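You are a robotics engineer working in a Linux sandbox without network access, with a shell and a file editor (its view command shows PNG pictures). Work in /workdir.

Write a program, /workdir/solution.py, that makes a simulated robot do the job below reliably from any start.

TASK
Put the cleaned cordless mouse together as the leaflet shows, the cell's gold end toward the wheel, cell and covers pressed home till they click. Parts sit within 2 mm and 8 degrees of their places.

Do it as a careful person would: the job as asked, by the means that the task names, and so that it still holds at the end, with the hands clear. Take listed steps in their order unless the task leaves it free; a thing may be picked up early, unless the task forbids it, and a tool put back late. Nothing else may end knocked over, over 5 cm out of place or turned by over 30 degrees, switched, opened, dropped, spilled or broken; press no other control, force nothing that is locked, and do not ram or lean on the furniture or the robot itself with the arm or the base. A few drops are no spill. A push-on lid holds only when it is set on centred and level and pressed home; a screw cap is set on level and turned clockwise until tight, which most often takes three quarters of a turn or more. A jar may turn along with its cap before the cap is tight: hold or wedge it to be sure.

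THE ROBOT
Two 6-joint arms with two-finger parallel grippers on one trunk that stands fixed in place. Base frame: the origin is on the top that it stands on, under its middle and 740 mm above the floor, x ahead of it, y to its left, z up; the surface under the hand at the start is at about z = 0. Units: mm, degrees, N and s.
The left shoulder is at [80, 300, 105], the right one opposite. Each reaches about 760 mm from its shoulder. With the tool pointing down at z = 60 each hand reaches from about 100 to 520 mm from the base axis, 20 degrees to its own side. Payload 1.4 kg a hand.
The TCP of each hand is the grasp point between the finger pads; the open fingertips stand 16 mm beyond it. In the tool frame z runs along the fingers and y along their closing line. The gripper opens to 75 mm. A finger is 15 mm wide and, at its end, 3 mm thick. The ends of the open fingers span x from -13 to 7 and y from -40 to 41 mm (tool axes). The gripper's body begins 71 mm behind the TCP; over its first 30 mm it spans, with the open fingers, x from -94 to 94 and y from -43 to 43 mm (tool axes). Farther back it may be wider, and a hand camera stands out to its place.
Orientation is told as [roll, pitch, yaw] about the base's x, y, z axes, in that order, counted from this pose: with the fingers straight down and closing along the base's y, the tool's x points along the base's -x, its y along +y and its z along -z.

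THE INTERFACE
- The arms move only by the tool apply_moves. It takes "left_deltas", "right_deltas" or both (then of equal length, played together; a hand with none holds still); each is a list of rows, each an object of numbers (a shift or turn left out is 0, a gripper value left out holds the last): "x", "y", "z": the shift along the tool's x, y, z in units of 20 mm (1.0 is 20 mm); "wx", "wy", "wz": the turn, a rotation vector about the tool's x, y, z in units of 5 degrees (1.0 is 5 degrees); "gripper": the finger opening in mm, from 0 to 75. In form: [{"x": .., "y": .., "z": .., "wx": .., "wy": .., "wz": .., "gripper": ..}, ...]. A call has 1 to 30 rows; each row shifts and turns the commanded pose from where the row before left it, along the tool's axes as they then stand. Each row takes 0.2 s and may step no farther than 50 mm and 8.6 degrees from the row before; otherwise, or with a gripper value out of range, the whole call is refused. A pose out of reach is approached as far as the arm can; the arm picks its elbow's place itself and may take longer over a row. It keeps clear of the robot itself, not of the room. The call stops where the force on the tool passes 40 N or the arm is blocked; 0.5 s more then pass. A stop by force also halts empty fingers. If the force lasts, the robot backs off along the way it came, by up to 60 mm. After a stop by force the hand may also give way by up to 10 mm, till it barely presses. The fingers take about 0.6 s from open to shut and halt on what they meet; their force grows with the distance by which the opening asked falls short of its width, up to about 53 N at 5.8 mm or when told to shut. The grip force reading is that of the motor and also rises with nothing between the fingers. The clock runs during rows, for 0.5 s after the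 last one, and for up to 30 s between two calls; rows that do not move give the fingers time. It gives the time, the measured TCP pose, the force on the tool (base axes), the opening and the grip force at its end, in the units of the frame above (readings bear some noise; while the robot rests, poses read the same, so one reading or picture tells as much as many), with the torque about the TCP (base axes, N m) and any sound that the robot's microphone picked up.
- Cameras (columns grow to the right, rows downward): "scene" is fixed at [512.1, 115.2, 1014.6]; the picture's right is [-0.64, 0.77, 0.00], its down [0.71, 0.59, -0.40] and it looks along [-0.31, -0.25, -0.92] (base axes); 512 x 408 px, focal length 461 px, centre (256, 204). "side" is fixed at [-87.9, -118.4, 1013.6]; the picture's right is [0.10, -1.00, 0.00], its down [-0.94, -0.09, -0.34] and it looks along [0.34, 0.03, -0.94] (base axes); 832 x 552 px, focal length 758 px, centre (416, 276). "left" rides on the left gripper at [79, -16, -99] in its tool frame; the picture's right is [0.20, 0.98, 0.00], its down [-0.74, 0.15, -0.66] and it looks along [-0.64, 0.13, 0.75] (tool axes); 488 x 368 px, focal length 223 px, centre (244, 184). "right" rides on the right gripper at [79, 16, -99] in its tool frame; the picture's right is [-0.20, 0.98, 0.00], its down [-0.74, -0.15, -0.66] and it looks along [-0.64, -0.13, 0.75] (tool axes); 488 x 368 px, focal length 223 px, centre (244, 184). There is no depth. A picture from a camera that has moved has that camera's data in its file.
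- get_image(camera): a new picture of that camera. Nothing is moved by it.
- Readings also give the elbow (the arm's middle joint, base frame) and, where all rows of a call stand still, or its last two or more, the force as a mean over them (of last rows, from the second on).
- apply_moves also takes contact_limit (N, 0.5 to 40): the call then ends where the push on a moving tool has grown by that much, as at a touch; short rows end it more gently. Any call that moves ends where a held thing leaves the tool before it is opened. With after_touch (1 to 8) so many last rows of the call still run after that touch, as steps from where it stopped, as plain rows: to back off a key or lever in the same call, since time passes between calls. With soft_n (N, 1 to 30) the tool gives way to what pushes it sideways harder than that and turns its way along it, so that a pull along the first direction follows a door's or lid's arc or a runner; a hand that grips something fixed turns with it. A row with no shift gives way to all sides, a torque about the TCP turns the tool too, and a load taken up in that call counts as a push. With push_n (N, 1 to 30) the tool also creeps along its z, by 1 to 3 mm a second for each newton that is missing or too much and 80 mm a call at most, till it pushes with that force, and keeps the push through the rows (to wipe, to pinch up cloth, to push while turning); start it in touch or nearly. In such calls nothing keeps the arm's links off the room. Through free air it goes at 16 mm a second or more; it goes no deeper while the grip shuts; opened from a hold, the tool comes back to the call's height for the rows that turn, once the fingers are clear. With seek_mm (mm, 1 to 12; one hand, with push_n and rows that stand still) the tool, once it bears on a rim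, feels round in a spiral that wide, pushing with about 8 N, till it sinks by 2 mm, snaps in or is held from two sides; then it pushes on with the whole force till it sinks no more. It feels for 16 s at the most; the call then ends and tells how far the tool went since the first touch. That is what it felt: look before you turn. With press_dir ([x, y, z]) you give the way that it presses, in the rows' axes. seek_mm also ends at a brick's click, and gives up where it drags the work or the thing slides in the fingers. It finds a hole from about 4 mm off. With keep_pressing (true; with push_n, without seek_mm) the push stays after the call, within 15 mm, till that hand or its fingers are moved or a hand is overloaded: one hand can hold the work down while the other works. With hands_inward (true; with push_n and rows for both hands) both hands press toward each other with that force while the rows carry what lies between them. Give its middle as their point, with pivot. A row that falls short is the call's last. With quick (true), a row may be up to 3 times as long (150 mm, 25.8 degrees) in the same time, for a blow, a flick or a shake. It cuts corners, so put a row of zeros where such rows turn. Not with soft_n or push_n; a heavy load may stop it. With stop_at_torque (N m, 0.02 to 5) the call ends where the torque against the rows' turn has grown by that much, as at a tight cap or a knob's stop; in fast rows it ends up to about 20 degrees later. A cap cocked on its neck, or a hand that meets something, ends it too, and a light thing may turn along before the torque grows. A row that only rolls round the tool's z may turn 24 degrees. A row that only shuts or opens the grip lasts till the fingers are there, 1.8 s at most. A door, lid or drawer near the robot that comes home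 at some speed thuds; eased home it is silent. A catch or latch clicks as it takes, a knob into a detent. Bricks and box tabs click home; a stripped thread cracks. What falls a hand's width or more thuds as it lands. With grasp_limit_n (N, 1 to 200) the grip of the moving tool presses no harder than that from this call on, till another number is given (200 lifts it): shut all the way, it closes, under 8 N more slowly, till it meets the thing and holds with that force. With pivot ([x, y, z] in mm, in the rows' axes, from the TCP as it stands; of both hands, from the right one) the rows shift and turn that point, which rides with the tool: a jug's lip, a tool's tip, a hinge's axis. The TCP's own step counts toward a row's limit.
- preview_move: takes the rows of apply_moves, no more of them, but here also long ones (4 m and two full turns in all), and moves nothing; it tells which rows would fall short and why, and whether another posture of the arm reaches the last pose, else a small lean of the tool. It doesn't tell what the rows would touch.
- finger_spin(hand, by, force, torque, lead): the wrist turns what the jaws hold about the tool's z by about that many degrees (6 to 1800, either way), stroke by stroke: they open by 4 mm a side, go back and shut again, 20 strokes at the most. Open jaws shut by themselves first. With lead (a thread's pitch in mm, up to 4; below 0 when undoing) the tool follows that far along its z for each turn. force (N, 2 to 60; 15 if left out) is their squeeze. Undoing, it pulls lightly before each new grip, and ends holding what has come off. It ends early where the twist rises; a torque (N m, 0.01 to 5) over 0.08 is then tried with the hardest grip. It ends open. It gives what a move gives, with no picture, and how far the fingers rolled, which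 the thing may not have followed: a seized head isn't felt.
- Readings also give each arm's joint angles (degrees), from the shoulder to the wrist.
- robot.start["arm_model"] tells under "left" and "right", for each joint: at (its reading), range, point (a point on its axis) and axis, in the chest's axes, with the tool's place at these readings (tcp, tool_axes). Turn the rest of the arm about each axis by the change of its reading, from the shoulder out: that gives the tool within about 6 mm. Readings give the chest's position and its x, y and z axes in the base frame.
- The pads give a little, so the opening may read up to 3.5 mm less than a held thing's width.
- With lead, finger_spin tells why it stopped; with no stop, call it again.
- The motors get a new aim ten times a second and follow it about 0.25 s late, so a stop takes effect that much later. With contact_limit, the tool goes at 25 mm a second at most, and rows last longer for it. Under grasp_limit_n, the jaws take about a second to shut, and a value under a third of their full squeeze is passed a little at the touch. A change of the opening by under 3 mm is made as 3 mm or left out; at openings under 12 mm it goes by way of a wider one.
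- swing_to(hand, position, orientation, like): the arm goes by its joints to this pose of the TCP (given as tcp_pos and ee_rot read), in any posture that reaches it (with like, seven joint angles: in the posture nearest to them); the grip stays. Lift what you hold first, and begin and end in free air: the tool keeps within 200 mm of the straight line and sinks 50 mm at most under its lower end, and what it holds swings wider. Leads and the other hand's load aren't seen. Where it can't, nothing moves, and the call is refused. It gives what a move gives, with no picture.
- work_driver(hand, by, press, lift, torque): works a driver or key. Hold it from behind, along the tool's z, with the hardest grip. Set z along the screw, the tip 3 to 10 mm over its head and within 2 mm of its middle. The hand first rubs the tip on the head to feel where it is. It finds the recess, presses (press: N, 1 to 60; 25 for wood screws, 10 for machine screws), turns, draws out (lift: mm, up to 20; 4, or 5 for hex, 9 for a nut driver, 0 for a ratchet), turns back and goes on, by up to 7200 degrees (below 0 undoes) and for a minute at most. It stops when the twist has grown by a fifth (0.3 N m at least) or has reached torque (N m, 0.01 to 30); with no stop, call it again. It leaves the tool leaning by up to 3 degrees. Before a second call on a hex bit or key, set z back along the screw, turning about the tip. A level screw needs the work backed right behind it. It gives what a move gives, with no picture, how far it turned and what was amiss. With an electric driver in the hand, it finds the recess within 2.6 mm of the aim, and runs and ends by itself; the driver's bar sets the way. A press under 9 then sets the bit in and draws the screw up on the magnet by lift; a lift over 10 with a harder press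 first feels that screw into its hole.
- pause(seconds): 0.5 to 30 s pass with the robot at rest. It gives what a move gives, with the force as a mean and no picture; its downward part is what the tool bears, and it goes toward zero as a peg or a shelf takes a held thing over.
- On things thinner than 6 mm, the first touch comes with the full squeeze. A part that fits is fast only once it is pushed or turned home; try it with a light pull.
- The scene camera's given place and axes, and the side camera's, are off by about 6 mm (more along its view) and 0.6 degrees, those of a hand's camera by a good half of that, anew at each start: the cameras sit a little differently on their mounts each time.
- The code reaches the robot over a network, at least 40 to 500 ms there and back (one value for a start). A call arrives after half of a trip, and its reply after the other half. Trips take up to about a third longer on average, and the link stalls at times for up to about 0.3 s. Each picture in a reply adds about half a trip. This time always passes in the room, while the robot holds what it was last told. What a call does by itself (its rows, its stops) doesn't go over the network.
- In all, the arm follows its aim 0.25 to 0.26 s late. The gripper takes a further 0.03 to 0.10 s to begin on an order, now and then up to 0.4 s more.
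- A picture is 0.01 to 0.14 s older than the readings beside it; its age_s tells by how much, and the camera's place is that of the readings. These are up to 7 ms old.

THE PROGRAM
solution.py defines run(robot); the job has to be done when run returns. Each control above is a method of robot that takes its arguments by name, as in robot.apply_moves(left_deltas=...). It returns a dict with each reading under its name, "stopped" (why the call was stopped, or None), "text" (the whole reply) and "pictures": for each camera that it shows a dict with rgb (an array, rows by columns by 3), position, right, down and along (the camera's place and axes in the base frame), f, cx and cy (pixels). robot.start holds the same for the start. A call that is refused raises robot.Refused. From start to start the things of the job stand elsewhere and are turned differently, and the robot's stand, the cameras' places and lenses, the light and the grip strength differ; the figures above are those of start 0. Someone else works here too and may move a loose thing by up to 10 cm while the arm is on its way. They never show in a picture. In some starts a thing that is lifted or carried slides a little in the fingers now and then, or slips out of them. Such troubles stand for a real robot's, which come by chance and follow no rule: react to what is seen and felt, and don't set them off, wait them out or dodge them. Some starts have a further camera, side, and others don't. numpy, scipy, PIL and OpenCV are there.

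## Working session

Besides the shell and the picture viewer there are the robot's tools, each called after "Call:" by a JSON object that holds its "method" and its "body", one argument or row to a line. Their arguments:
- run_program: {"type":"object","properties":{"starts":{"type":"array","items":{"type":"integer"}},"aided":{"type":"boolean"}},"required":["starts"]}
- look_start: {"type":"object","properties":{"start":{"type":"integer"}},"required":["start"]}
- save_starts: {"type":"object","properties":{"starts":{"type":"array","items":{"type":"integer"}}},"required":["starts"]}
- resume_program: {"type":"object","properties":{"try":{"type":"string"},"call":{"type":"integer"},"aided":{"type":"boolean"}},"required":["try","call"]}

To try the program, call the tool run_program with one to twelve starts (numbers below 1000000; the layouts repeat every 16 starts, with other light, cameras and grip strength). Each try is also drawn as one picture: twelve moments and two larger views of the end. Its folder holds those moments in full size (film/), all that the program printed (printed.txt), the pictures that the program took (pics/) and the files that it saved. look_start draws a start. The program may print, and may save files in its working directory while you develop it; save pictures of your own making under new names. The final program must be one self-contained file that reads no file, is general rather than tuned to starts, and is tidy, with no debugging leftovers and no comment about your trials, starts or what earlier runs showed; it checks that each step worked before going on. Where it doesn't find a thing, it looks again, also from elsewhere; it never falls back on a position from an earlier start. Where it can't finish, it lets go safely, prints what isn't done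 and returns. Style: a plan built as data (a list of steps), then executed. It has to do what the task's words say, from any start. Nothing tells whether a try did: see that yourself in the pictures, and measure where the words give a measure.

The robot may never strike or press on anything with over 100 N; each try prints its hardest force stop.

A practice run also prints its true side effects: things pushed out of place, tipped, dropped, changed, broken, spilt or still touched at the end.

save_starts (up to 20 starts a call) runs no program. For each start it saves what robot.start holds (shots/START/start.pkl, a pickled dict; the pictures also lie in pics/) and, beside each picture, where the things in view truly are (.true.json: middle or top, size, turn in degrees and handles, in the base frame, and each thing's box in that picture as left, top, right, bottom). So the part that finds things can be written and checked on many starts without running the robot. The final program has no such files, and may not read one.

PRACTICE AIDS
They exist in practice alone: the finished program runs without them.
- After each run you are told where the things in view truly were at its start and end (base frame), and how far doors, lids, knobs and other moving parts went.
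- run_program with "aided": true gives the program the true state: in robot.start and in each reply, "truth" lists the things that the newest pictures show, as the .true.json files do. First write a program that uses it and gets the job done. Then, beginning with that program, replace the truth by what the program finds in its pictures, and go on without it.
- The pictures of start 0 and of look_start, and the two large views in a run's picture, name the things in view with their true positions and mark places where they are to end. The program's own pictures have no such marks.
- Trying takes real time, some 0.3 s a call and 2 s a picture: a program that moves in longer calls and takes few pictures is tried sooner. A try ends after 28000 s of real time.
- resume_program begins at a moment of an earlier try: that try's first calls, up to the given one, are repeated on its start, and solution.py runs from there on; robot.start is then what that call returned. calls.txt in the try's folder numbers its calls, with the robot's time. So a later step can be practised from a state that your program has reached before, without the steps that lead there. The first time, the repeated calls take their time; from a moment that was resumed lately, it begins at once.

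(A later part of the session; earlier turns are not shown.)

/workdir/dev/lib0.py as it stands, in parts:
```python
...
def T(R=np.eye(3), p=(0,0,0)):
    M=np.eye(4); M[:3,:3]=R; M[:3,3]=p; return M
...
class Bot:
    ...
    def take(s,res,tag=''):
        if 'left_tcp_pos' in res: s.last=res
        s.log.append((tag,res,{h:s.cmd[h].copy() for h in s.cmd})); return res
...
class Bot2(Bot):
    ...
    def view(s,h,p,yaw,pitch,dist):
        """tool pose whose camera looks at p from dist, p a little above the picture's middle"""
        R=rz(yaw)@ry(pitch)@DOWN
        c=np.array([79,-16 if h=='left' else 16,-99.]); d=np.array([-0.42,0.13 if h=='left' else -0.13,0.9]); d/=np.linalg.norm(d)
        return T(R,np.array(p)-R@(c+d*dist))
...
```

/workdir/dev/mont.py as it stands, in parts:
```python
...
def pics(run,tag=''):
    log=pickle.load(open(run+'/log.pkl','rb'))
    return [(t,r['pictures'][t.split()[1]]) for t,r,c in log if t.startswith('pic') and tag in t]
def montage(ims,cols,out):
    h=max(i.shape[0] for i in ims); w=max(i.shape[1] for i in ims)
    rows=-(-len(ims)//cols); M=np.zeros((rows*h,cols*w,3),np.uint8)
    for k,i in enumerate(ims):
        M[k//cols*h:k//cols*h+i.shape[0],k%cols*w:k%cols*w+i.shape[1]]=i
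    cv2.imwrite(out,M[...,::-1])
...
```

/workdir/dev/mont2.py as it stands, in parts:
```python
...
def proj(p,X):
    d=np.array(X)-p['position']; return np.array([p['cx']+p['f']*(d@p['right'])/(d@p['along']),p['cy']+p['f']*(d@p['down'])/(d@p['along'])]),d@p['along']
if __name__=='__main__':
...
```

View /workdir/w/b.png

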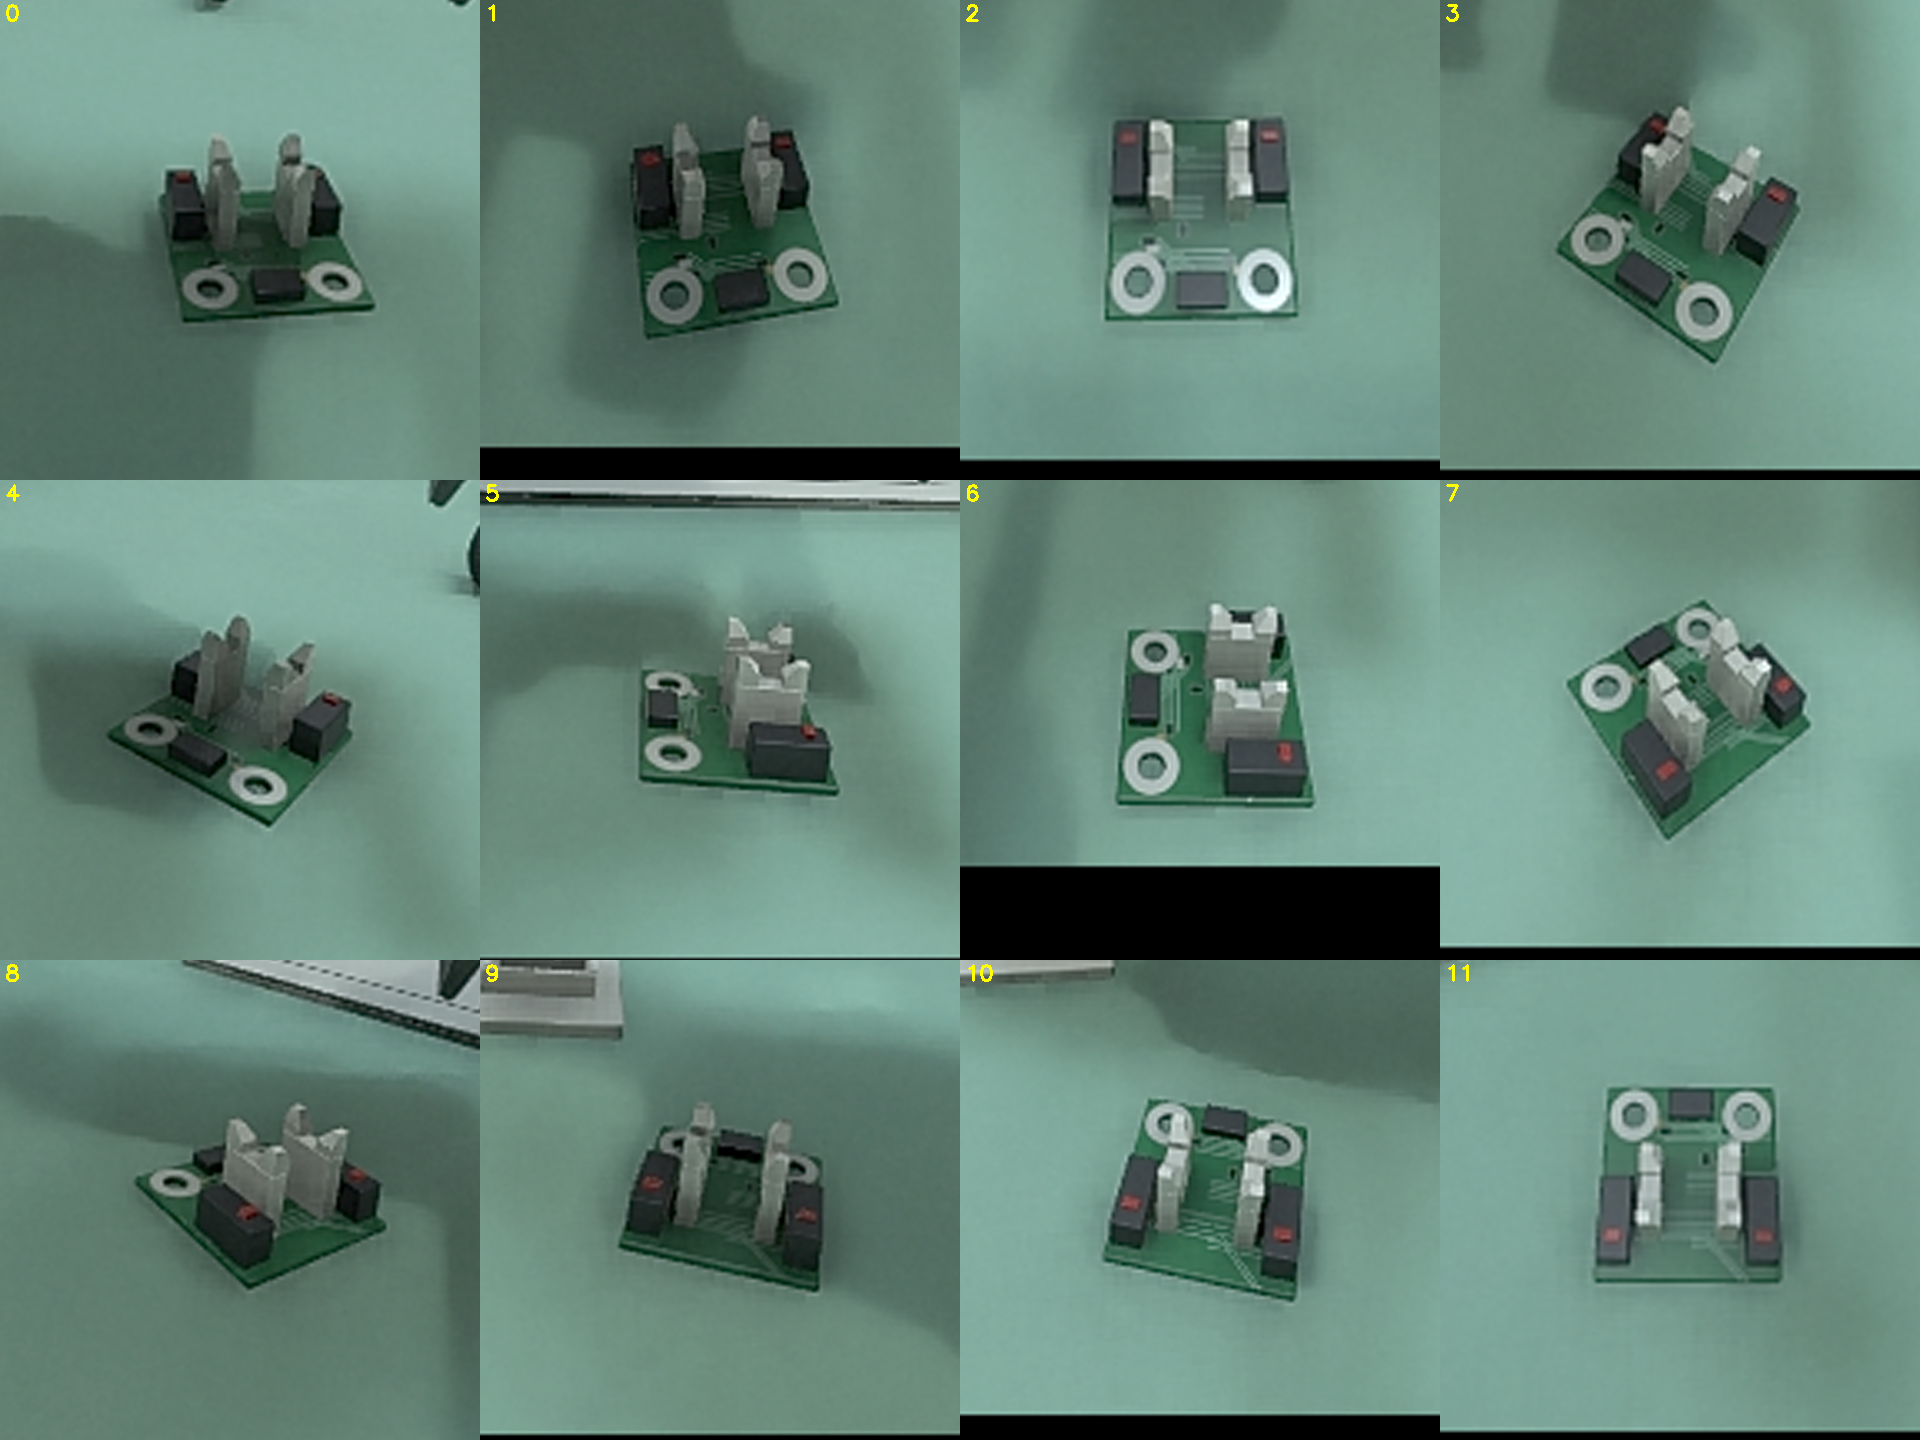

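View /workdir/w/a.png

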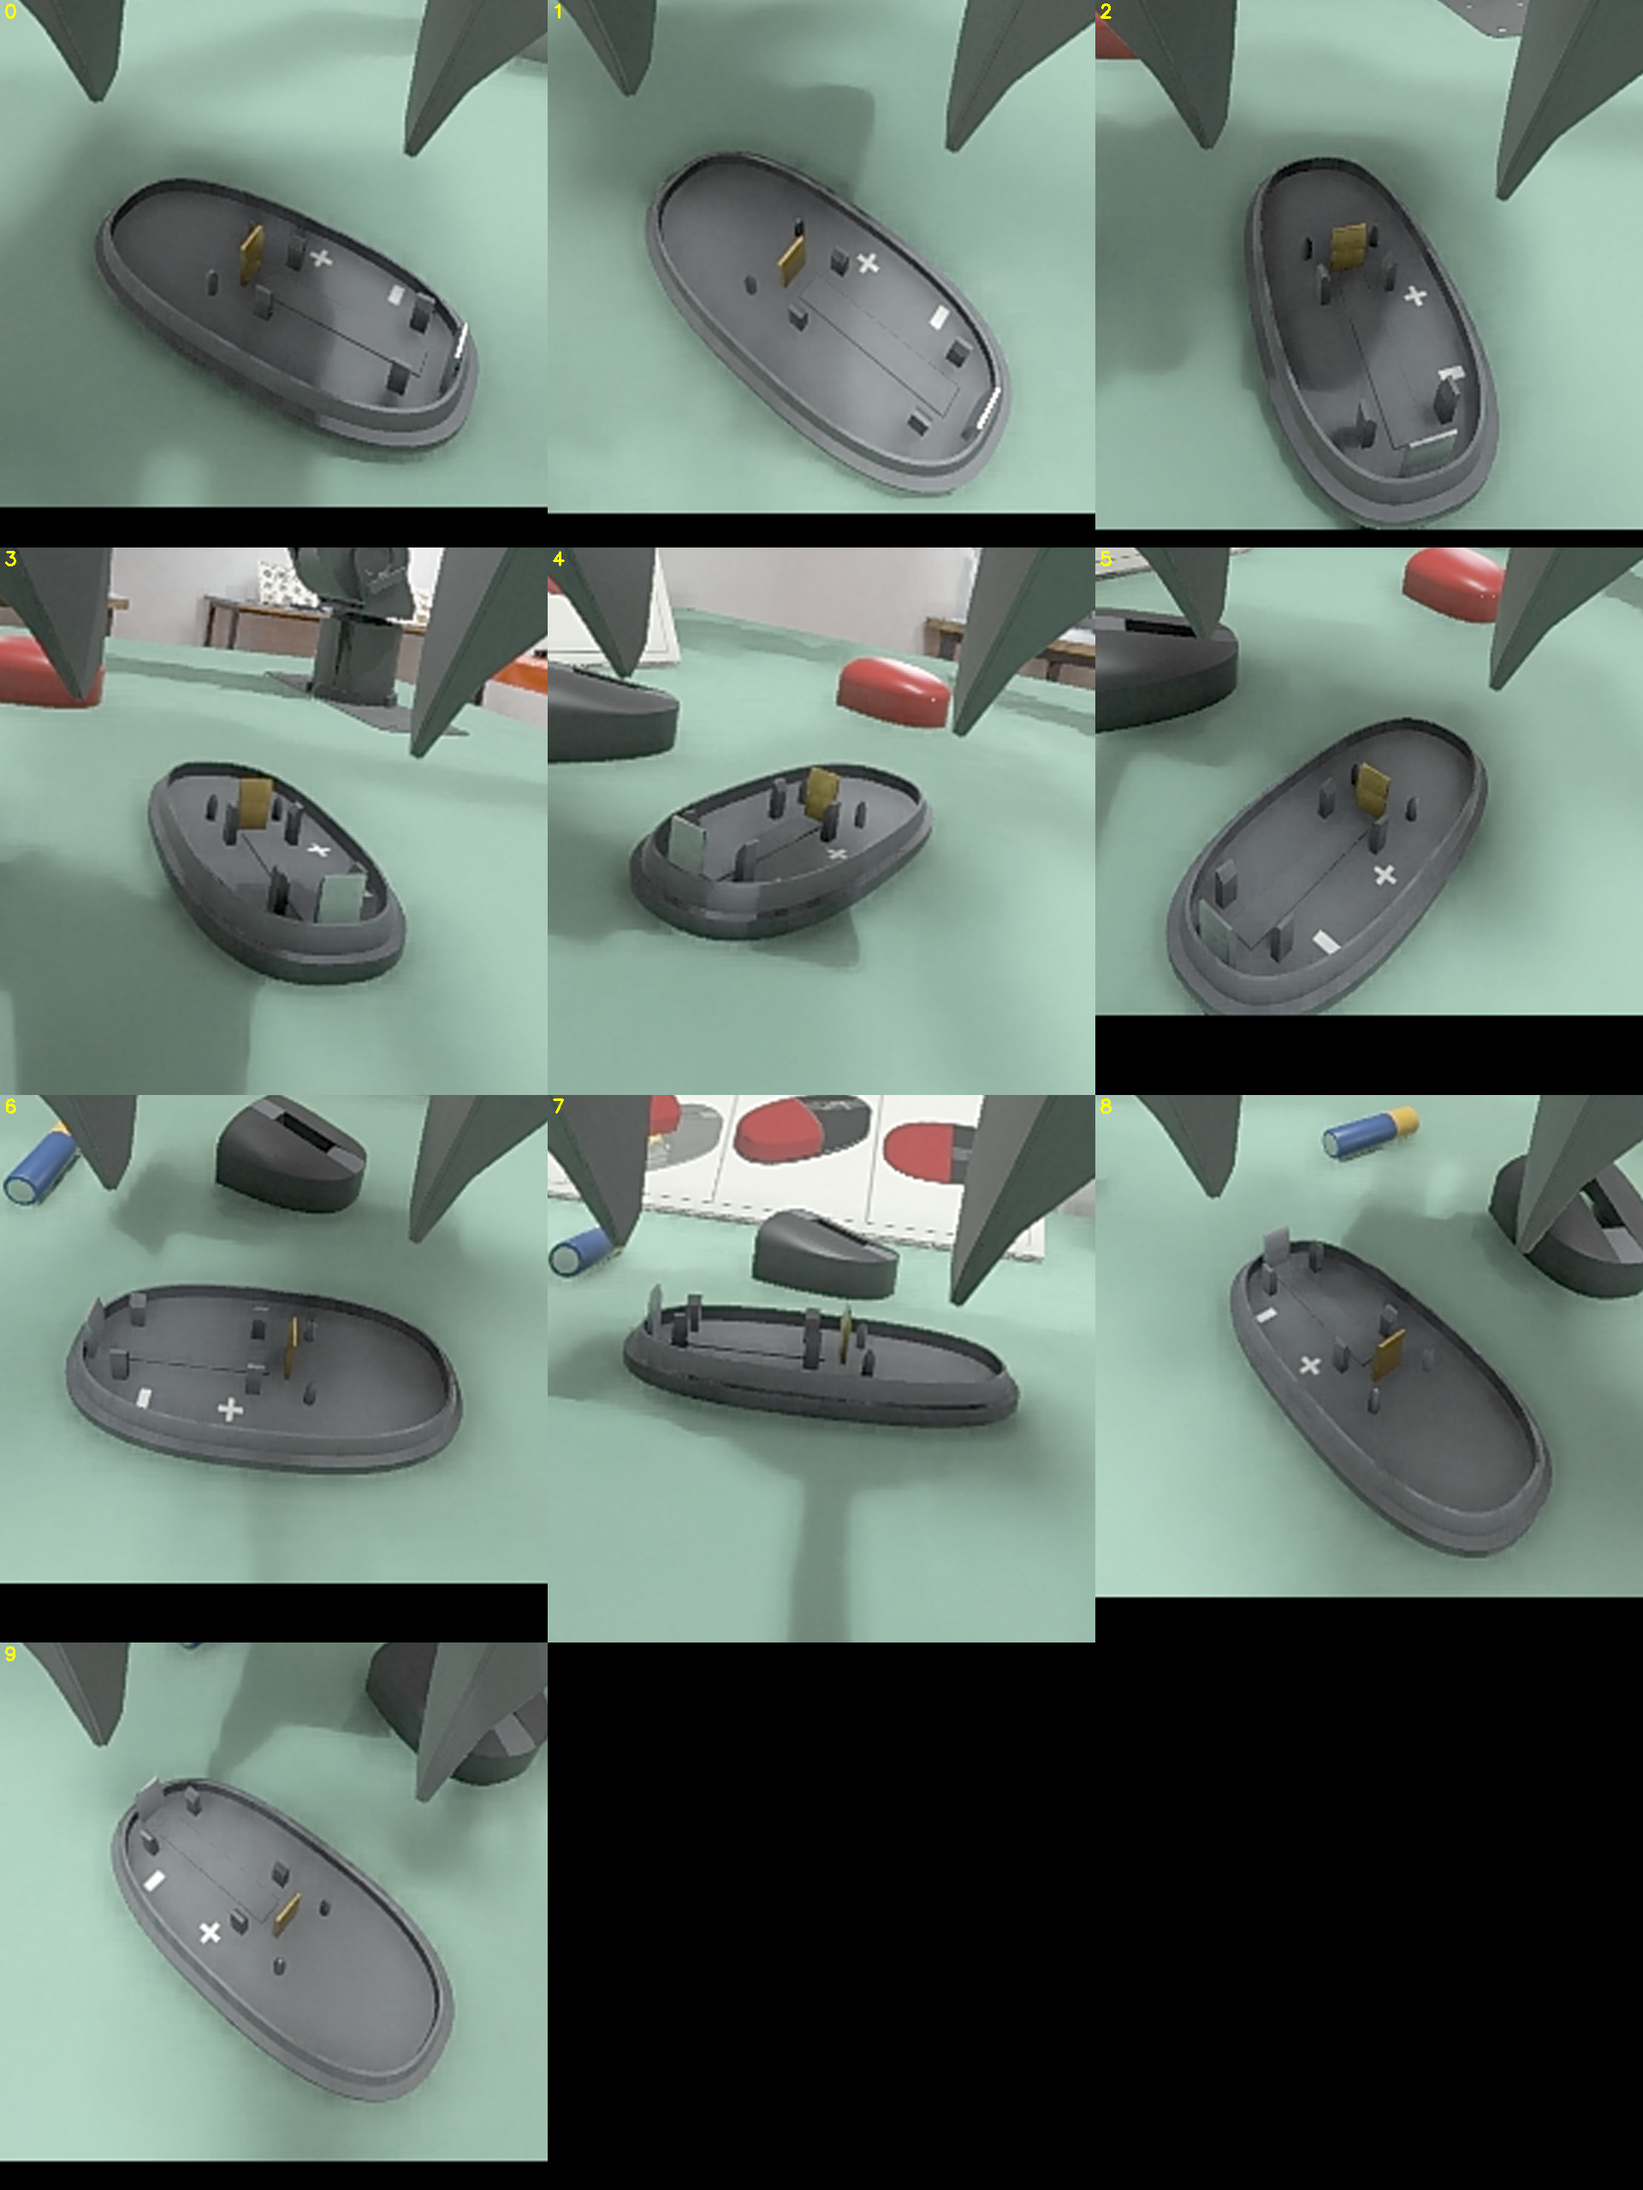

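```bash
cd /workdir/dev; cat > p1_geometry.py <<'EOF'
import itertools

import cv2
import numpy as np
from scipy.spatial import ConvexHull
from scipy.spatial.transform import Rotation


# ---------------------------------------------------------------- poses (4 x 4, mm)

def pose(rotation=np.eye(3), position=(0, 0, 0)):
    matrix = np.eye(4)
    matrix[:3, :3], matrix[:3, 3] = rotation, position
    return matrix


def turn(vector):
    """Rotation matrix of a rotation vector in degrees."""
    return cv2.Rodrigues(np.radians(np.asarray(vector, float)))[0]


def turn_of(rotation):
    """Rotation vector in degrees of a rotation matrix."""
    return Rotation.from_matrix(rotation[:3, :3]).as_rotvec(degrees=True)


def shift(x=0, y=0, z=0):
    return pose(position=(x, y, z))


def flat(x, y, yaw, z=0):
    return pose(turn([0, 0, yaw]), (x, y, z))


def inverse(matrix):
    return pose(matrix[:3, :3].T, -matrix[:3, :3].T @ matrix[:3, 3])


def apply(matrix, points):
    return np.asarray(points, float) @ matrix[:3, :3].T + matrix[:3, 3]


def twist(step):
    """The pose made of a shift and a rotation vector."""
    return pose(turn(step[3:]), step[:3])


def untwist(matrix):
    return np.r_[matrix[:3, 3], turn_of(matrix)]


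def yaw_of(matrix):
    return np.degrees(np.arctan2(-matrix[0, 1], matrix[1, 1]))


def tilt_of(matrix):
    return np.degrees(np.arccos(np.clip(matrix[2, 2], -1, 1)))


def wrap(angle):
    return (angle + 180) % 360 - 180


def unit(vectors):
    return vectors / np.maximum(np.linalg.norm(vectors, axis=-1, keepdims=True), 1e-9)

EOF
cat > eng.py <<'EOF'
exec(open('/workdir/dev/p1_geometry.py').read())
import pickle
STUFF=['table','shell','black','finger','white','pcb','gold','blue','red','steel','grey','any']
class Model:
    def __init__(self, pieces):
        points, planes, edges, owner, self.pieces = [], [], [], [], []
        for corners, stuff in pieces:
            corners = np.asarray(corners, float)
            hull = ConvexHull(corners)
            unique, face = np.unique(hull.equations.round(4), axis=0, return_inverse=True)
            face = face.ravel() + len(planes)
            for i, (triangle, beside) in enumerate(zip(hull.simplices + len(points), hull.neighbors)):
                edges += [(triangle[k - 1], triangle[k - 2], face[i], face[j])
                          for k, j in enumerate(beside) if j > i and face[i] != face[j]]
            owner += [len(self.pieces)] * len(unique)
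            self.pieces.append((corners[hull.vertices], STUFF.index(stuff)))
            points += list(corners)
            planes += list(unique)
        self.points, self.planes, self.edges, self.owner = map(np.array, (points, planes, edges, owner))
        self.stuff = np.array([s for _, s in self.pieces])
        self.sharp = (self.planes[self.edges[:, 2], :3] * self.planes[self.edges[:, 3], :3]).sum(1) < 0.85
    def facing(self, eye):
        return self.planes[:, :3] @ eye + self.planes[:, 3]
    def cast(self, eye, rays):
        """nearness (1/depth; 0 miss) and stuff"""
        height = self.facing(eye)
        scaled = (-self.planes[:, :3] / np.where(abs(height) < 1e-6, -1e-6, height)[:, None]).astype(np.float32)
        rays = rays.astype(np.float32)
        limits = []
        for side, reduce, default in ((height >= 1e-6, np.minimum, 0), (height < 1e-6, np.maximum, 0)):
            pieces, first = np.unique(self.owner[side], return_index=True)
            limit = np.zeros((len(rays), len(self.pieces)), np.float32)
            limit[:, pieces] = reduce.reduceat(rays @ scaled[side].T, first, axis=1)
            limits.append(limit)
        near = np.where(limits[0] > np.maximum(limits[1], 0), limits[0], 0)
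        return near.max(1), self.stuff[near.argmax(1)]
class View:
    def __init__(self, p):
        self.rgb=p['rgb'].astype(np.float32); self.f=p['f']; self.c=np.array([p['cx']-.5,p['cy']-.5])
        self.read=pose(Rotation.from_matrix(np.array([p['right'],p['down'],p['along']]).T).as_matrix(),p['position'])
    def pix(self,P): return self.c+self.f*P[...,:2]/P[...,2:]
    def rays(self,uv): return np.concatenate([(uv-self.c)/self.f,np.ones(uv.shape[:-1]+(1,))],-1)
def cast_all(view,scene,uv):
    rays=view.rays(uv); near=np.zeros(len(uv)); stuff=np.zeros(len(uv),int)
    for m,M in scene:
        n,s=m.cast(inverse(M)[:3,3],rays@M[:3,:3]); b=n>near; near[b]=n[b]; stuff[b]=s[b]
    return near,stuff
def samples(view,scene,k,spacing=1.5,creases=True,side=0.8):
    """visible edge samples of scene[k]=(model, pose in camera)"""
    m,M=scene[k]; front=m.facing(inverse(M)[:3,3])>0
    a,b=front[m.edges[:,2]],front[m.edges[:,3]]
    e=m.edges[(a!=b)|(a&b&m.sharp&creases)]
    P=apply(M,m.points); e=e[(P[e[:,0],2]>10)&(P[e[:,1],2]>10)]; U=view.pix(P)
    L=np.linalg.norm(U[e[:,1]]-U[e[:,0]],axis=1); cum=np.cumsum(L)
    s=np.arange(spacing/2,cum[-1],spacing); i=np.searchsorted(cum,s); t=1-(cum[i]-s)/L[i]; e=e[i]
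    X=P[e[:,0]]*(1-t[:,None])+P[e[:,1]]*t[:,None]; uv=view.pix(X); d=unit(U[e[:,1]]-U[e[:,0]]); n=np.c_[d[:,1],-d[:,0]]
    h,w=view.rgb.shape[:2]; ok=(uv>3).all(1)&(uv<[w-4,h-4]).all(1)
    e,t,X,uv,n=e[ok],t[ok],X[ok],uv[ok],n[ok]
    if not len(e): return None
    near,st=cast_all(view,scene,np.vstack([uv-0.03*n,uv+0.03*n,uv-side*n,uv+side*n]))
    near=near.reshape(4,-1); st=st.reshape(4,-1)
    z=1/np.maximum(near,1e-6)
    vis=(z[:2].min(0)>X[:,2]-0.3)
    bend=abs((near[2]+near[3]-near[0]-near[1]))*X[:,2]**2/(side*X[:,2]/view.f)
    real=(st[0]!=st[1])|(creases&((abs(z[0]-z[1])>0.7)|(bend>0.5)))
    ok=vis&real&(st[0]==st[2])&(st[1]==st[3])
    return dict(i=e[ok,0],j=e[ok,1],t=t[ok],uv=uv[ok],n=n[ok],a=st[0,ok],b=st[1,ok])
def profile(view,uv,n,offs,along=(-0.7,0,0.7)):
    out=0
    for a in along:
        q=(uv[:,None]+n[:,None]*offs[None,:,None]+a*np.c_[-n[:,1],n[:,0]][:,None]).astype(np.float32)
        out=out+cv2.remap(view.rgb,q[...,0],q[...,1],cv2.INTER_CUBIC,borderMode=cv2.BORDER_REPLICATE)
    return out/len(along)
LUM=np.array([170,70,45,50,200,75,130,70,70,130,80,0.])
COL=np.array([(125,190,155),(66,68,72),(42,42,45),(48,52,50),(190,190,185),(35,90,50),(160,125,50),(35,55,130),(160,35,35),(120,135,125),(80,82,88),(0,0,0)],float)
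def measure(view,S,reach):
    offs=np.arange(-reach-1,reach+1.01,0.25); pr=profile(view,S['uv'],S['n'],offs)
    g=(pr[:,4:]-pr[:,:-4]); offs=offs[2:-2]
    e=COL[S['b']]-COL[S['a']]; same=(S['a']==S['b'])|(np.linalg.norm(e,axis=1)<40)
    mag=np.linalg.norm(g,axis=2); r=np.where(same[:,None],mag,np.where((g*unit(e)[:,None]).sum(2)>0.3*mag,mag,0))
    pk=np.zeros_like(r); pk[:,1:-1]=np.where((r[:,1:-1]>=r[:,:-2])&(r[:,1:-1]>r[:,2:]),r[:,1:-1],0)
    sc=pk*np.exp(-0.5*(offs/(reach*0.8))**2); k=np.clip(sc.argmax(1),1,len(offs)-2); I=np.arange(len(k))
    l,c,rr=mag[I,k-1],mag[I,k],mag[I,k+1]; d=offs[k]+0.25*np.clip(0.5*(l-rr)/np.minimum(l-2*c+rr,-1e-6),-1,1)
    w=np.clip((pk[I,k]-5)/25,0,1)*np.where(same,0.5,1)
    return d,w
def box(x0,x1,y0,y1,z0,z1): return list(itertools.product((x0,x1),(y0,y1),(z0,z1)))
def ring(r,n=24): a=np.arange(n)*2*np.pi/n; return r*np.c_[np.cos(a),np.sin(a)]
def lathe(axis,prof,at=(0,0,0),n=24): return np.vstack([np.insert(ring(r,n),axis,h,axis=1) for r,h in prof])+at
def oval(a,b,e,n=64,t0=0,t1=2*np.pi,end=False):
    t=np.linspace(t0,t1,n,endpoint=end); c,s=np.cos(t),np.sin(t)
    r=(abs(c)**e+abs(s)**e)**(-1/e); return np.c_[a*r*c,b*r*s]
def level(xy,z): return np.c_[xy,np.full(len(xy),z)]
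def mirror(pieces): return pieces+[(np.array(p,float)*[-1,1,1],s) for p,s in pieces]
def load(run,tag):
    log=pickle.load(open('/workdir/runs/'+run+'/log.pkl','rb')); out=[]; last=None
    for t,r,c in log:
        if 'left_tcp_pos' in r: last=r
        if t.startswith('pic') and tag in t:
            v=View(r['pictures'][t.split()[1]]); v.res=last; v.hand=t.split()[1]; out.append(v)
    return out
def draw(view,scene,ks,X,size,out,g=0.6,creases=True,flip=True):
    c=view.pix(X); k=out/(size*view.f/X[2]); k=-k if flip else k
    M=np.array([[k,0,out/2-k*c[0]],[0,k,out/2-k*c[1]]])
    im=cv2.warpAffine((255*(view.rgb/255)**g).astype(np.uint8),M,(out,out),flags=cv2.INTER_CUBIC)
    for kk in ks:
        S=samples(view,scene,kk,spacing=3/abs(k),creases=creases,side=0.1)
        if S is None: continue
        for p in np.round(S['uv']*k+M[:,2]).astype(int):
            if 0<=p[0]<out and 0<=p[1]<out: im[p[1],p[0]]=(255,0,255)
    return im
def bundle(views,build,par,free,reaches,creases=True,extra=None,sp=(6,3),verbose=True):
    """views have .M (model pose in camera) and .M0 (prior)"""
    par=dict(par); p0=dict(par)
    for reach,fitpar in reaches:
        m=Model(build(par)); F=list(free) if fitpar else []
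        dP=[(np.vstack([p for p,_ in build({**par,k:par[k]+0.01})])-m.points)/0.01 for k in F]
        data=[]
        for v in views:
            S=samples(v,[(m,v.M)]+(extra(v) if extra else []),0,1.0,creases and reach<3)
            if S is None: data.append(None); continue
            d,w=measure(v,S,reach); t=S['t'][:,None]
            X=m.points[S['i']]*(1-t)+m.points[S['j']]*t; P=apply(v.M,X)
            G=np.c_[S['n'],-(S['n']*P[:,:2]).sum(1)/P[:,2]]*v.f/P[:,2:]; G=G@v.M[:3,:3]
            J=np.c_[G,np.radians(np.cross(X,G))]
            Jp=np.array([(G*(D[S['i']]*(1-t)+D[S['j']]*t)).sum(1) for D in dP]).T.reshape(len(G),len(F))
            data.append((J,Jp,d,w))
        n=len(views); x=np.zeros(6*n+len(F))
        for it in range(6):
            H=np.zeros((len(x),)*2); g=np.zeros(len(x)); rs=[]
            for k,(v,D) in enumerate(zip(views,data)):
                idx=np.r_[6*k:6*k+6,6*n:len(x)]
                W=1/np.repeat(sp,3)**2.; e=untwist(inverse(v.M)@v.M0); H[idx[:6],idx[:6]]+=W; g[idx[:6]]+=W*e
                if D is None: continue
                J=np.c_[D[0],D[1]]; r=D[2]-J@x[idx]; s=max(0.3,reach/3*0.7**it); w=D[3]/(1+(r/s)**2)**2/s**2/3
                H[np.ix_(idx,idx)]+=J.T@(J*w[:,None]); g[idx]+=J.T@(w*D[2]); rs.append(r[D[3]>0.5])
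            for i,k in enumerate(F): H[6*n+i,6*n+i]+=1/free[k]**2; g[6*n+i]+=(p0[k]-par[k])/free[k]**2
            x=np.linalg.solve(H,g)
        for k,v in enumerate(views): v.M=v.M@twist(x[6*k:6*k+6])
        for i,k in enumerate(F): par[k]+=x[6*n+i]
    sd=np.sqrt(np.diag(np.linalg.inv(H)))
    if verbose:
        print('median |r|',[round(float(np.median(abs(r))),2) for r in rs if len(r)])
        print(', '.join(f'{k}={par[k]:.2f}({sd[6*n+i]:.2f})' for i,k in enumerate(F)))
    return par
def place(views,P):
    for v in views: v.M0=inverse(v.read)@P; v.M=v.M0.copy()
def sheet(views,m,size,out,cols,z=8,g=0.6,fn='a',extra=None,flip=True):
    from mont import montage
    montage([draw(v,[(m,v.M)]+(extra(v) if extra else []),[0],apply(v.M,[0,0,z]),size,out,g,flip=flip) for v in views],cols,f'/workdir/w/{fn}.png')
EOF
cat > fit_shell.py <<'EOF'
from eng import *
par=dict(a=27,b=54,e=2.5,ch=1.0,z0=1.5,zf=6,la=23.8,lb=50.8,lt=1.3,lz=11,tp=0.2,fl=4,px=10,py=12,pr=1.5,pz=8,pz2=10,pr2=0.5,
 gy0=7,gy1=8,gx=5.5,gz=19,sy0=-46.5,sy1=-45.5,sx=5.5,sz=19,cx0=7.3,cx1=9.3,c1=-1.5,c2=-37,cw=2.2,cz=14,plx=16,ply=-8,pll=3.2,plw=0.8,mx=16,my=-29,ml=3,mw=1.5)
def build(p):
    g=type('P',(),p)
    out=oval(g.a,g.b,g.e); P=[(np.vstack([level(oval(g.a-g.ch,g.b-g.ch,g.e),0),level(out,g.z0),level(out,g.fl)]),'shell')]
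    lo=oval(g.la,g.lb,g.e); hi=oval(g.la-g.tp,g.lb-g.tp,g.e); inn=oval(g.la-g.lt,g.lb-g.lt,g.e)
    for i in range(64):
        k=[i-1,i]
        P.append((np.vstack([level(lo[k],1),level(hi[k],g.lz),level(inn[k],1),level(inn[k],g.lz)]),'shell'))
        P.append((np.vstack([level(out[k],g.fl-.5),level(out[k],g.zf),level(inn[k]*1.01,g.fl-.5),level(inn[k]*1.01,g.zf)]),'shell'))
    P+=mirror([(lathe(2,[(g.pr,1),(g.pr,g.pz),(g.pr2,g.pz2)],(g.px,g.py,0),12),'shell')]+[(box(g.cx0,g.cx1,y-g.cw,y+g.cw,1,g.cz),'shell') for y in(g.c1,g.c2)])
    P+=[(box(-g.gx,g.gx,g.gy0,g.gy1,1,g.gz),'gold'),(box(-g.sx,g.sx,g.sy0,g.sy1,1,g.sz),'steel'),
      (box(g.plx-g.pll,g.plx+g.pll,g.ply-g.plw,g.ply+g.plw,1,g.fl+.1),'white'),(box(g.plx-g.plw,g.plx+g.plw,g.ply-g.pll,g.ply+g.pll,1,g.fl+.1),'white'),
      (box(g.mx-g.ml,g.mx+g.ml,g.my-g.mw,g.my+g.mw,1,g.fl+.1),'white')]
    return P
if __name__=='__main__':
    V=load('008_start20','shell')+load('005_start4','left mouse bottom'); place(V,flat(232,-50,178))
    fr={k:1.5 for k in par if k not in('a','b')}
    p=bundle(V,build,par,{k:1.5 for k in('e','zf','lz','ch')},[(12,0),(8,0),(6,0),(4,0),(4,1),(3,1),(3,1)])
    sheet([V[i] for i in (1,4,7,9)],Model(build(p)),125,900,2)
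    pickle.dump((p,[v.M for v in V]),open('shell.pkl','wb'))
EOF
time python3 fit_shell.py
```

```text
median |r| [0.2, 0.11, 0.49, 0.18, 0.2, 0.32, 0.17, 0.17, 0.16, 0.12, 0.18, 0.2, 0.12, 0.14, 0.2, 0.18]
e=2.54(0.01), zf=4.95(0.30), lz=8.99(0.07), ch=0.81(0.11)
real	0m18.304s
user	0m33.947s
sys	0m1.033s
```

View /workdir/w/a.png

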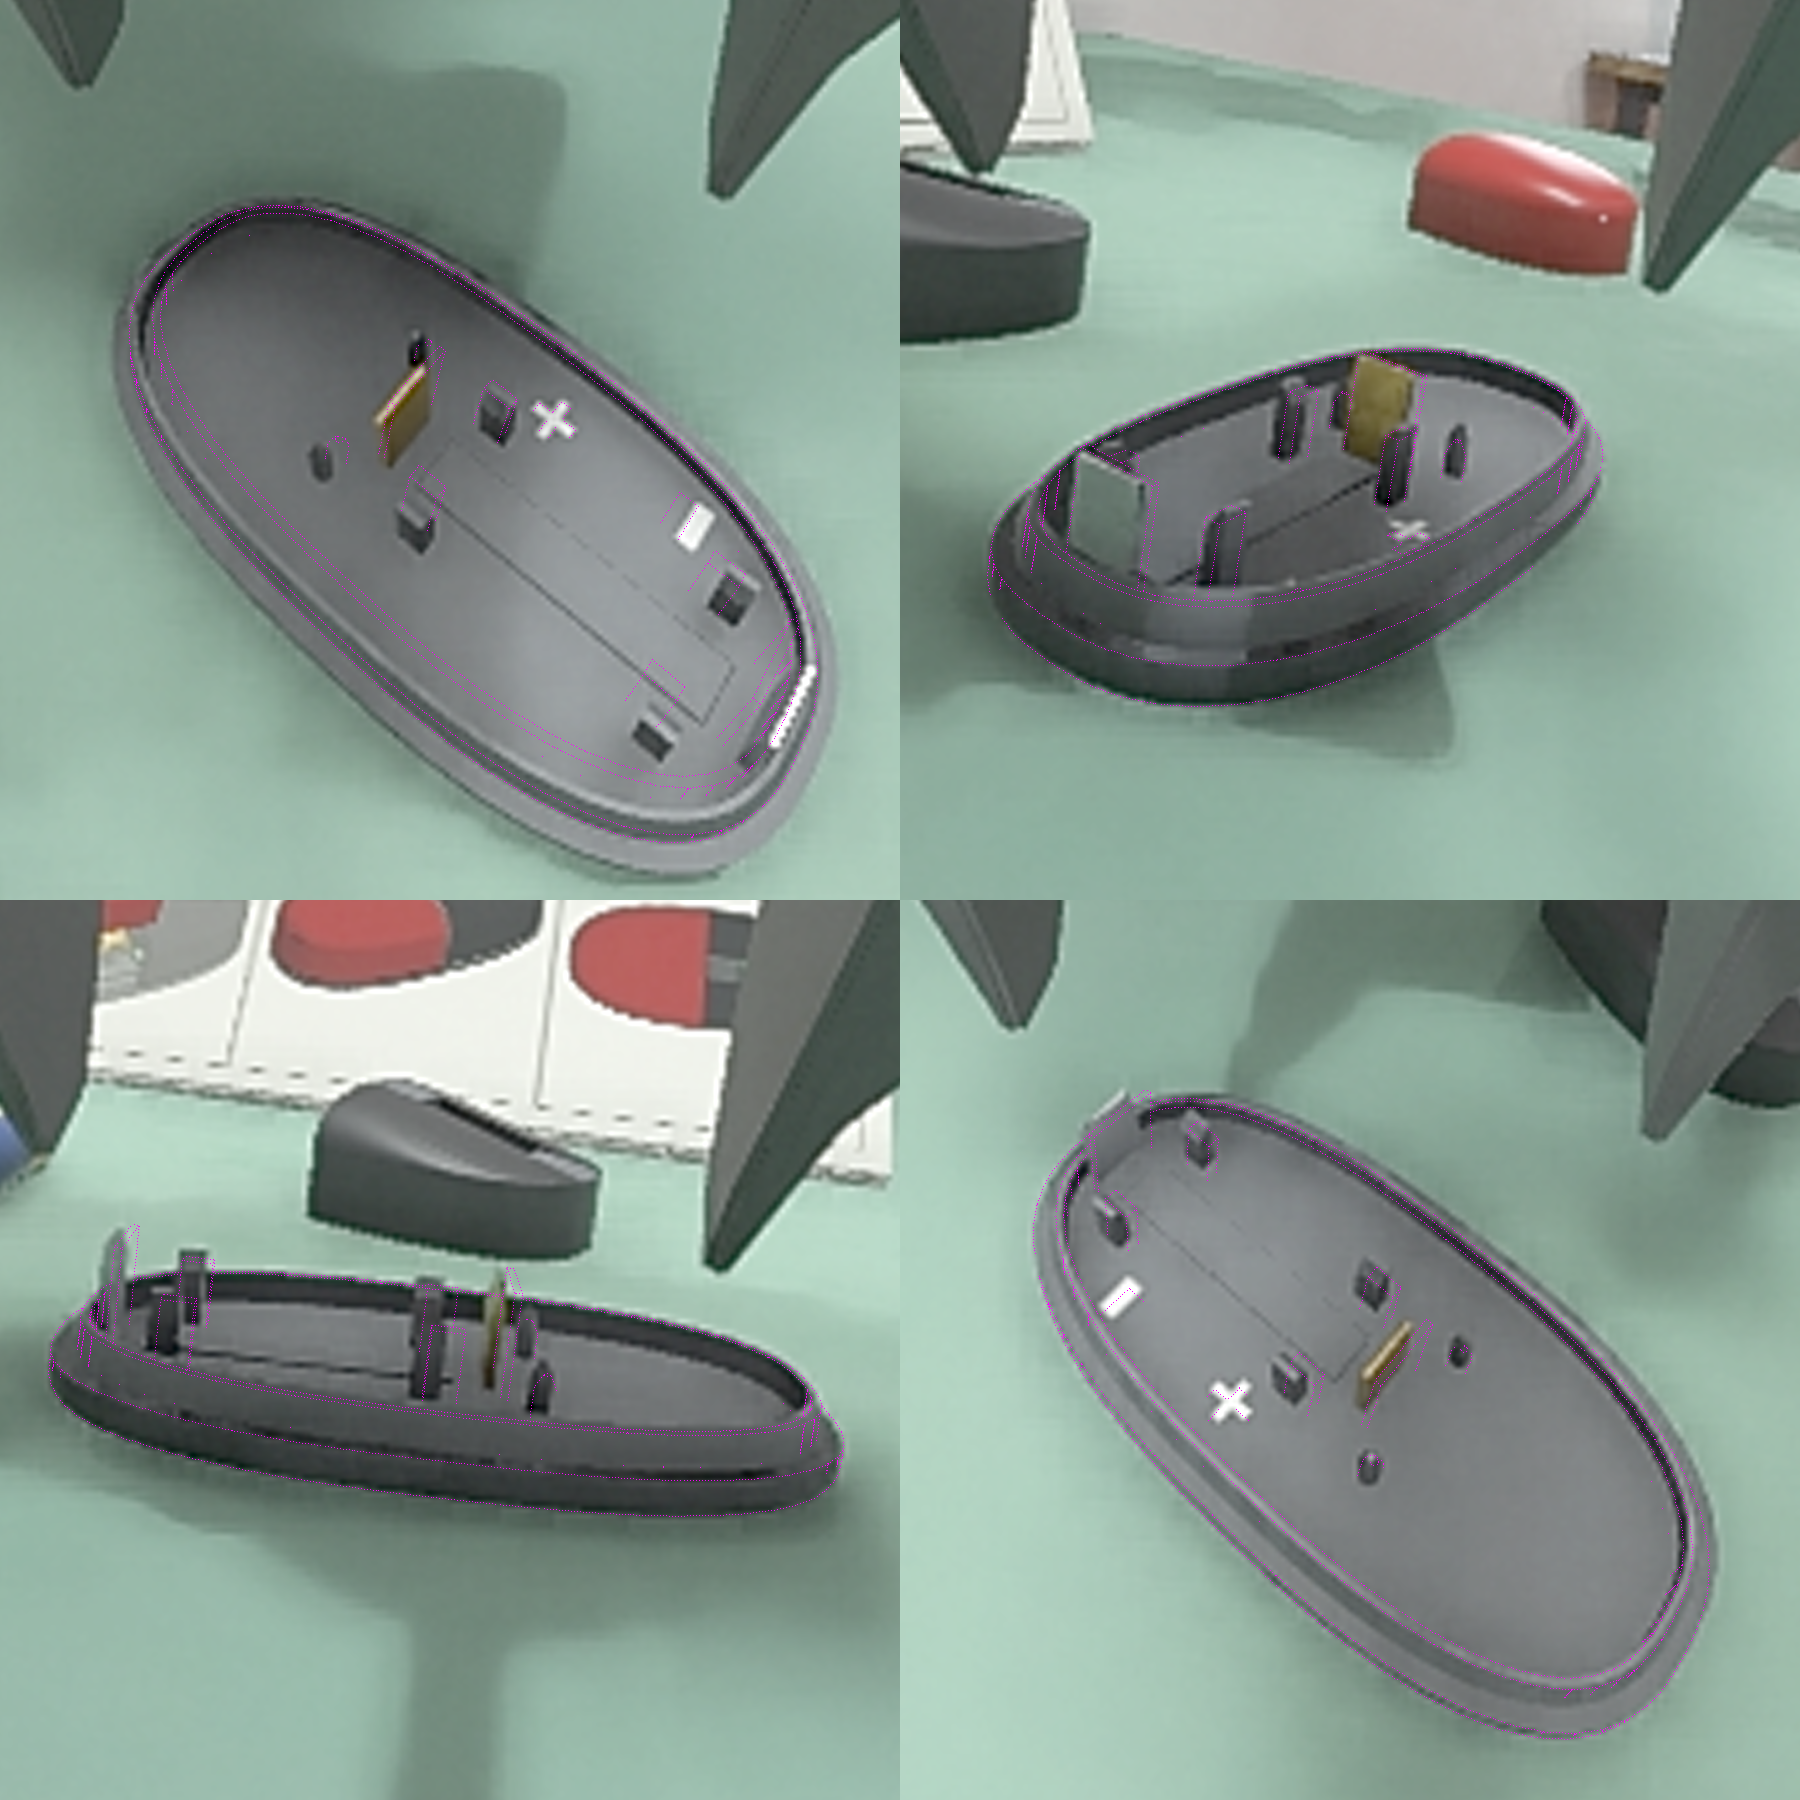

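```bash
cd /workdir/dev; export OMP_NUM_THREADS=1 OPENBLAS_NUM_THREADS=1; cat > fs2.py <<'EOF'
from fit_shell import *
V=load('008_start20','shell')+load('005_start4','left mouse bottom'); place(V,flat(232,-50,178))
p,Ms=pickle.load(open('shell.pkl','rb'))
for v,M in zip(V,Ms): v.M=M
p.update(lz=9,zf=5,fl=3,gy0=5.5,gy1=6.5,sy0=-47.5,sy1=-46.5,c1=-3,c2=-38,py=11,my=-30,ply=-8.5)
G=V[1:2]+V[3:]
fr={k:1.5 for k in par if k not in('a','b')}
p=bundle(V,build,p,fr,[(6,0),(5,0),(5,0),(4,1),(4,1),(3,1),(2.5,1),(2.5,1),(2,1),(1.5,1),(1.5,1)],sp=(4,2))
for v in V: print(np.round(untwist(inverse(v.M0)@v.M),1))
sheet([V[i] for i in (1,4,7,9)],Model(build(p)),125,900,2)
pickle.dump((p,[v.M for v in V]),open('shell2.pkl','wb'))
EOF
time python3 fs2.py
```

```text
median |r| [0.19, 0.12, 0.19, 0.1, 0.09, 0.1, 0.13, 0.13, 0.11, 0.38, 0.13, 0.2, 0.13, 0.17, 0.07, 0.11]
e=2.60(0.00), ch=1.11(0.09), z0=1.83(0.09), zf=5.08(0.08), la=22.75(0.12), lb=49.76(0.11), lt=0.43(0.12), lz=9.94(0.08), tp=-0.38(0.12), fl=5.12(0.08), px=10.01(0.06), py=12.04(0.07), pr=1.46(0.06), pz=8.05(1.48), pz2=10.61(0.17), pr2=1.42(0.07), gy0=5.98(0.06), gy1=6.90(0.06), gx=5.27(0.10), gz=19.21(0.11), sy0=-48.34(0.04), sy1=-47.65(0.05), sx=4.45(0.05), sz=19.20(0.10), cx0=7.64(0.04), cx1=9.98(0.04), c1=-2.99(0.05), c2=-38.03(0.04), cw=2.05(0.03), cz=14.59(0.11), plx=15.46(0.08), ply=-7.69(0.10), pll=1.28(0.08), plw=1.32(0.10), mx=15.00(0.10), my=-30.41(0.04), ml=3.09(0.10), mw=1.41(0.04)
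[-3.4 -0.2  2.8 -1.1  0.9 -0.1]
[-2.6  1.1 -4.2  4.4  9.6  1.9]
[ 0.5  7.  -7.6  5.4  3.4  4.6]
[-4.9 -0.4 -1.3 -1.3 -0.4  0.8]
[-4.8 -0.5  0.5 -0.4 -0.5  1.3]
[-3.2 -1.9  1.6 -0.8 -0.1  1. ]
[-2.4 -2.8  2.2 -0.4 -0.   0.6]
[-4.  -0.9  5.3  0.5  0.6  0.4]
[-2.8 -3.1  3.  -0.3  0.4  0.4]
[ 0.1 -3.6 -0.7 -0.8 -4.6  0.1]
[-3.2  2.2 -2.   2.1  2.4  0.7]
[-4.5  2.8 -8.2  4.8  5.5  1. ]
[-6.2 -2.5 -2.4  2.2 -1.7 -0.6]
[-3.6 -4.8  0.5 -1.1 -1.5  0.4]
[-1.8 -4.3 -0.6 -0.5  0.4  0.1]
[-5.2 -0.6 -0.3 -0.7 -0.1  0.4]
real	0m35.197s
user	0m33.663s
sys	0m1.423s
```

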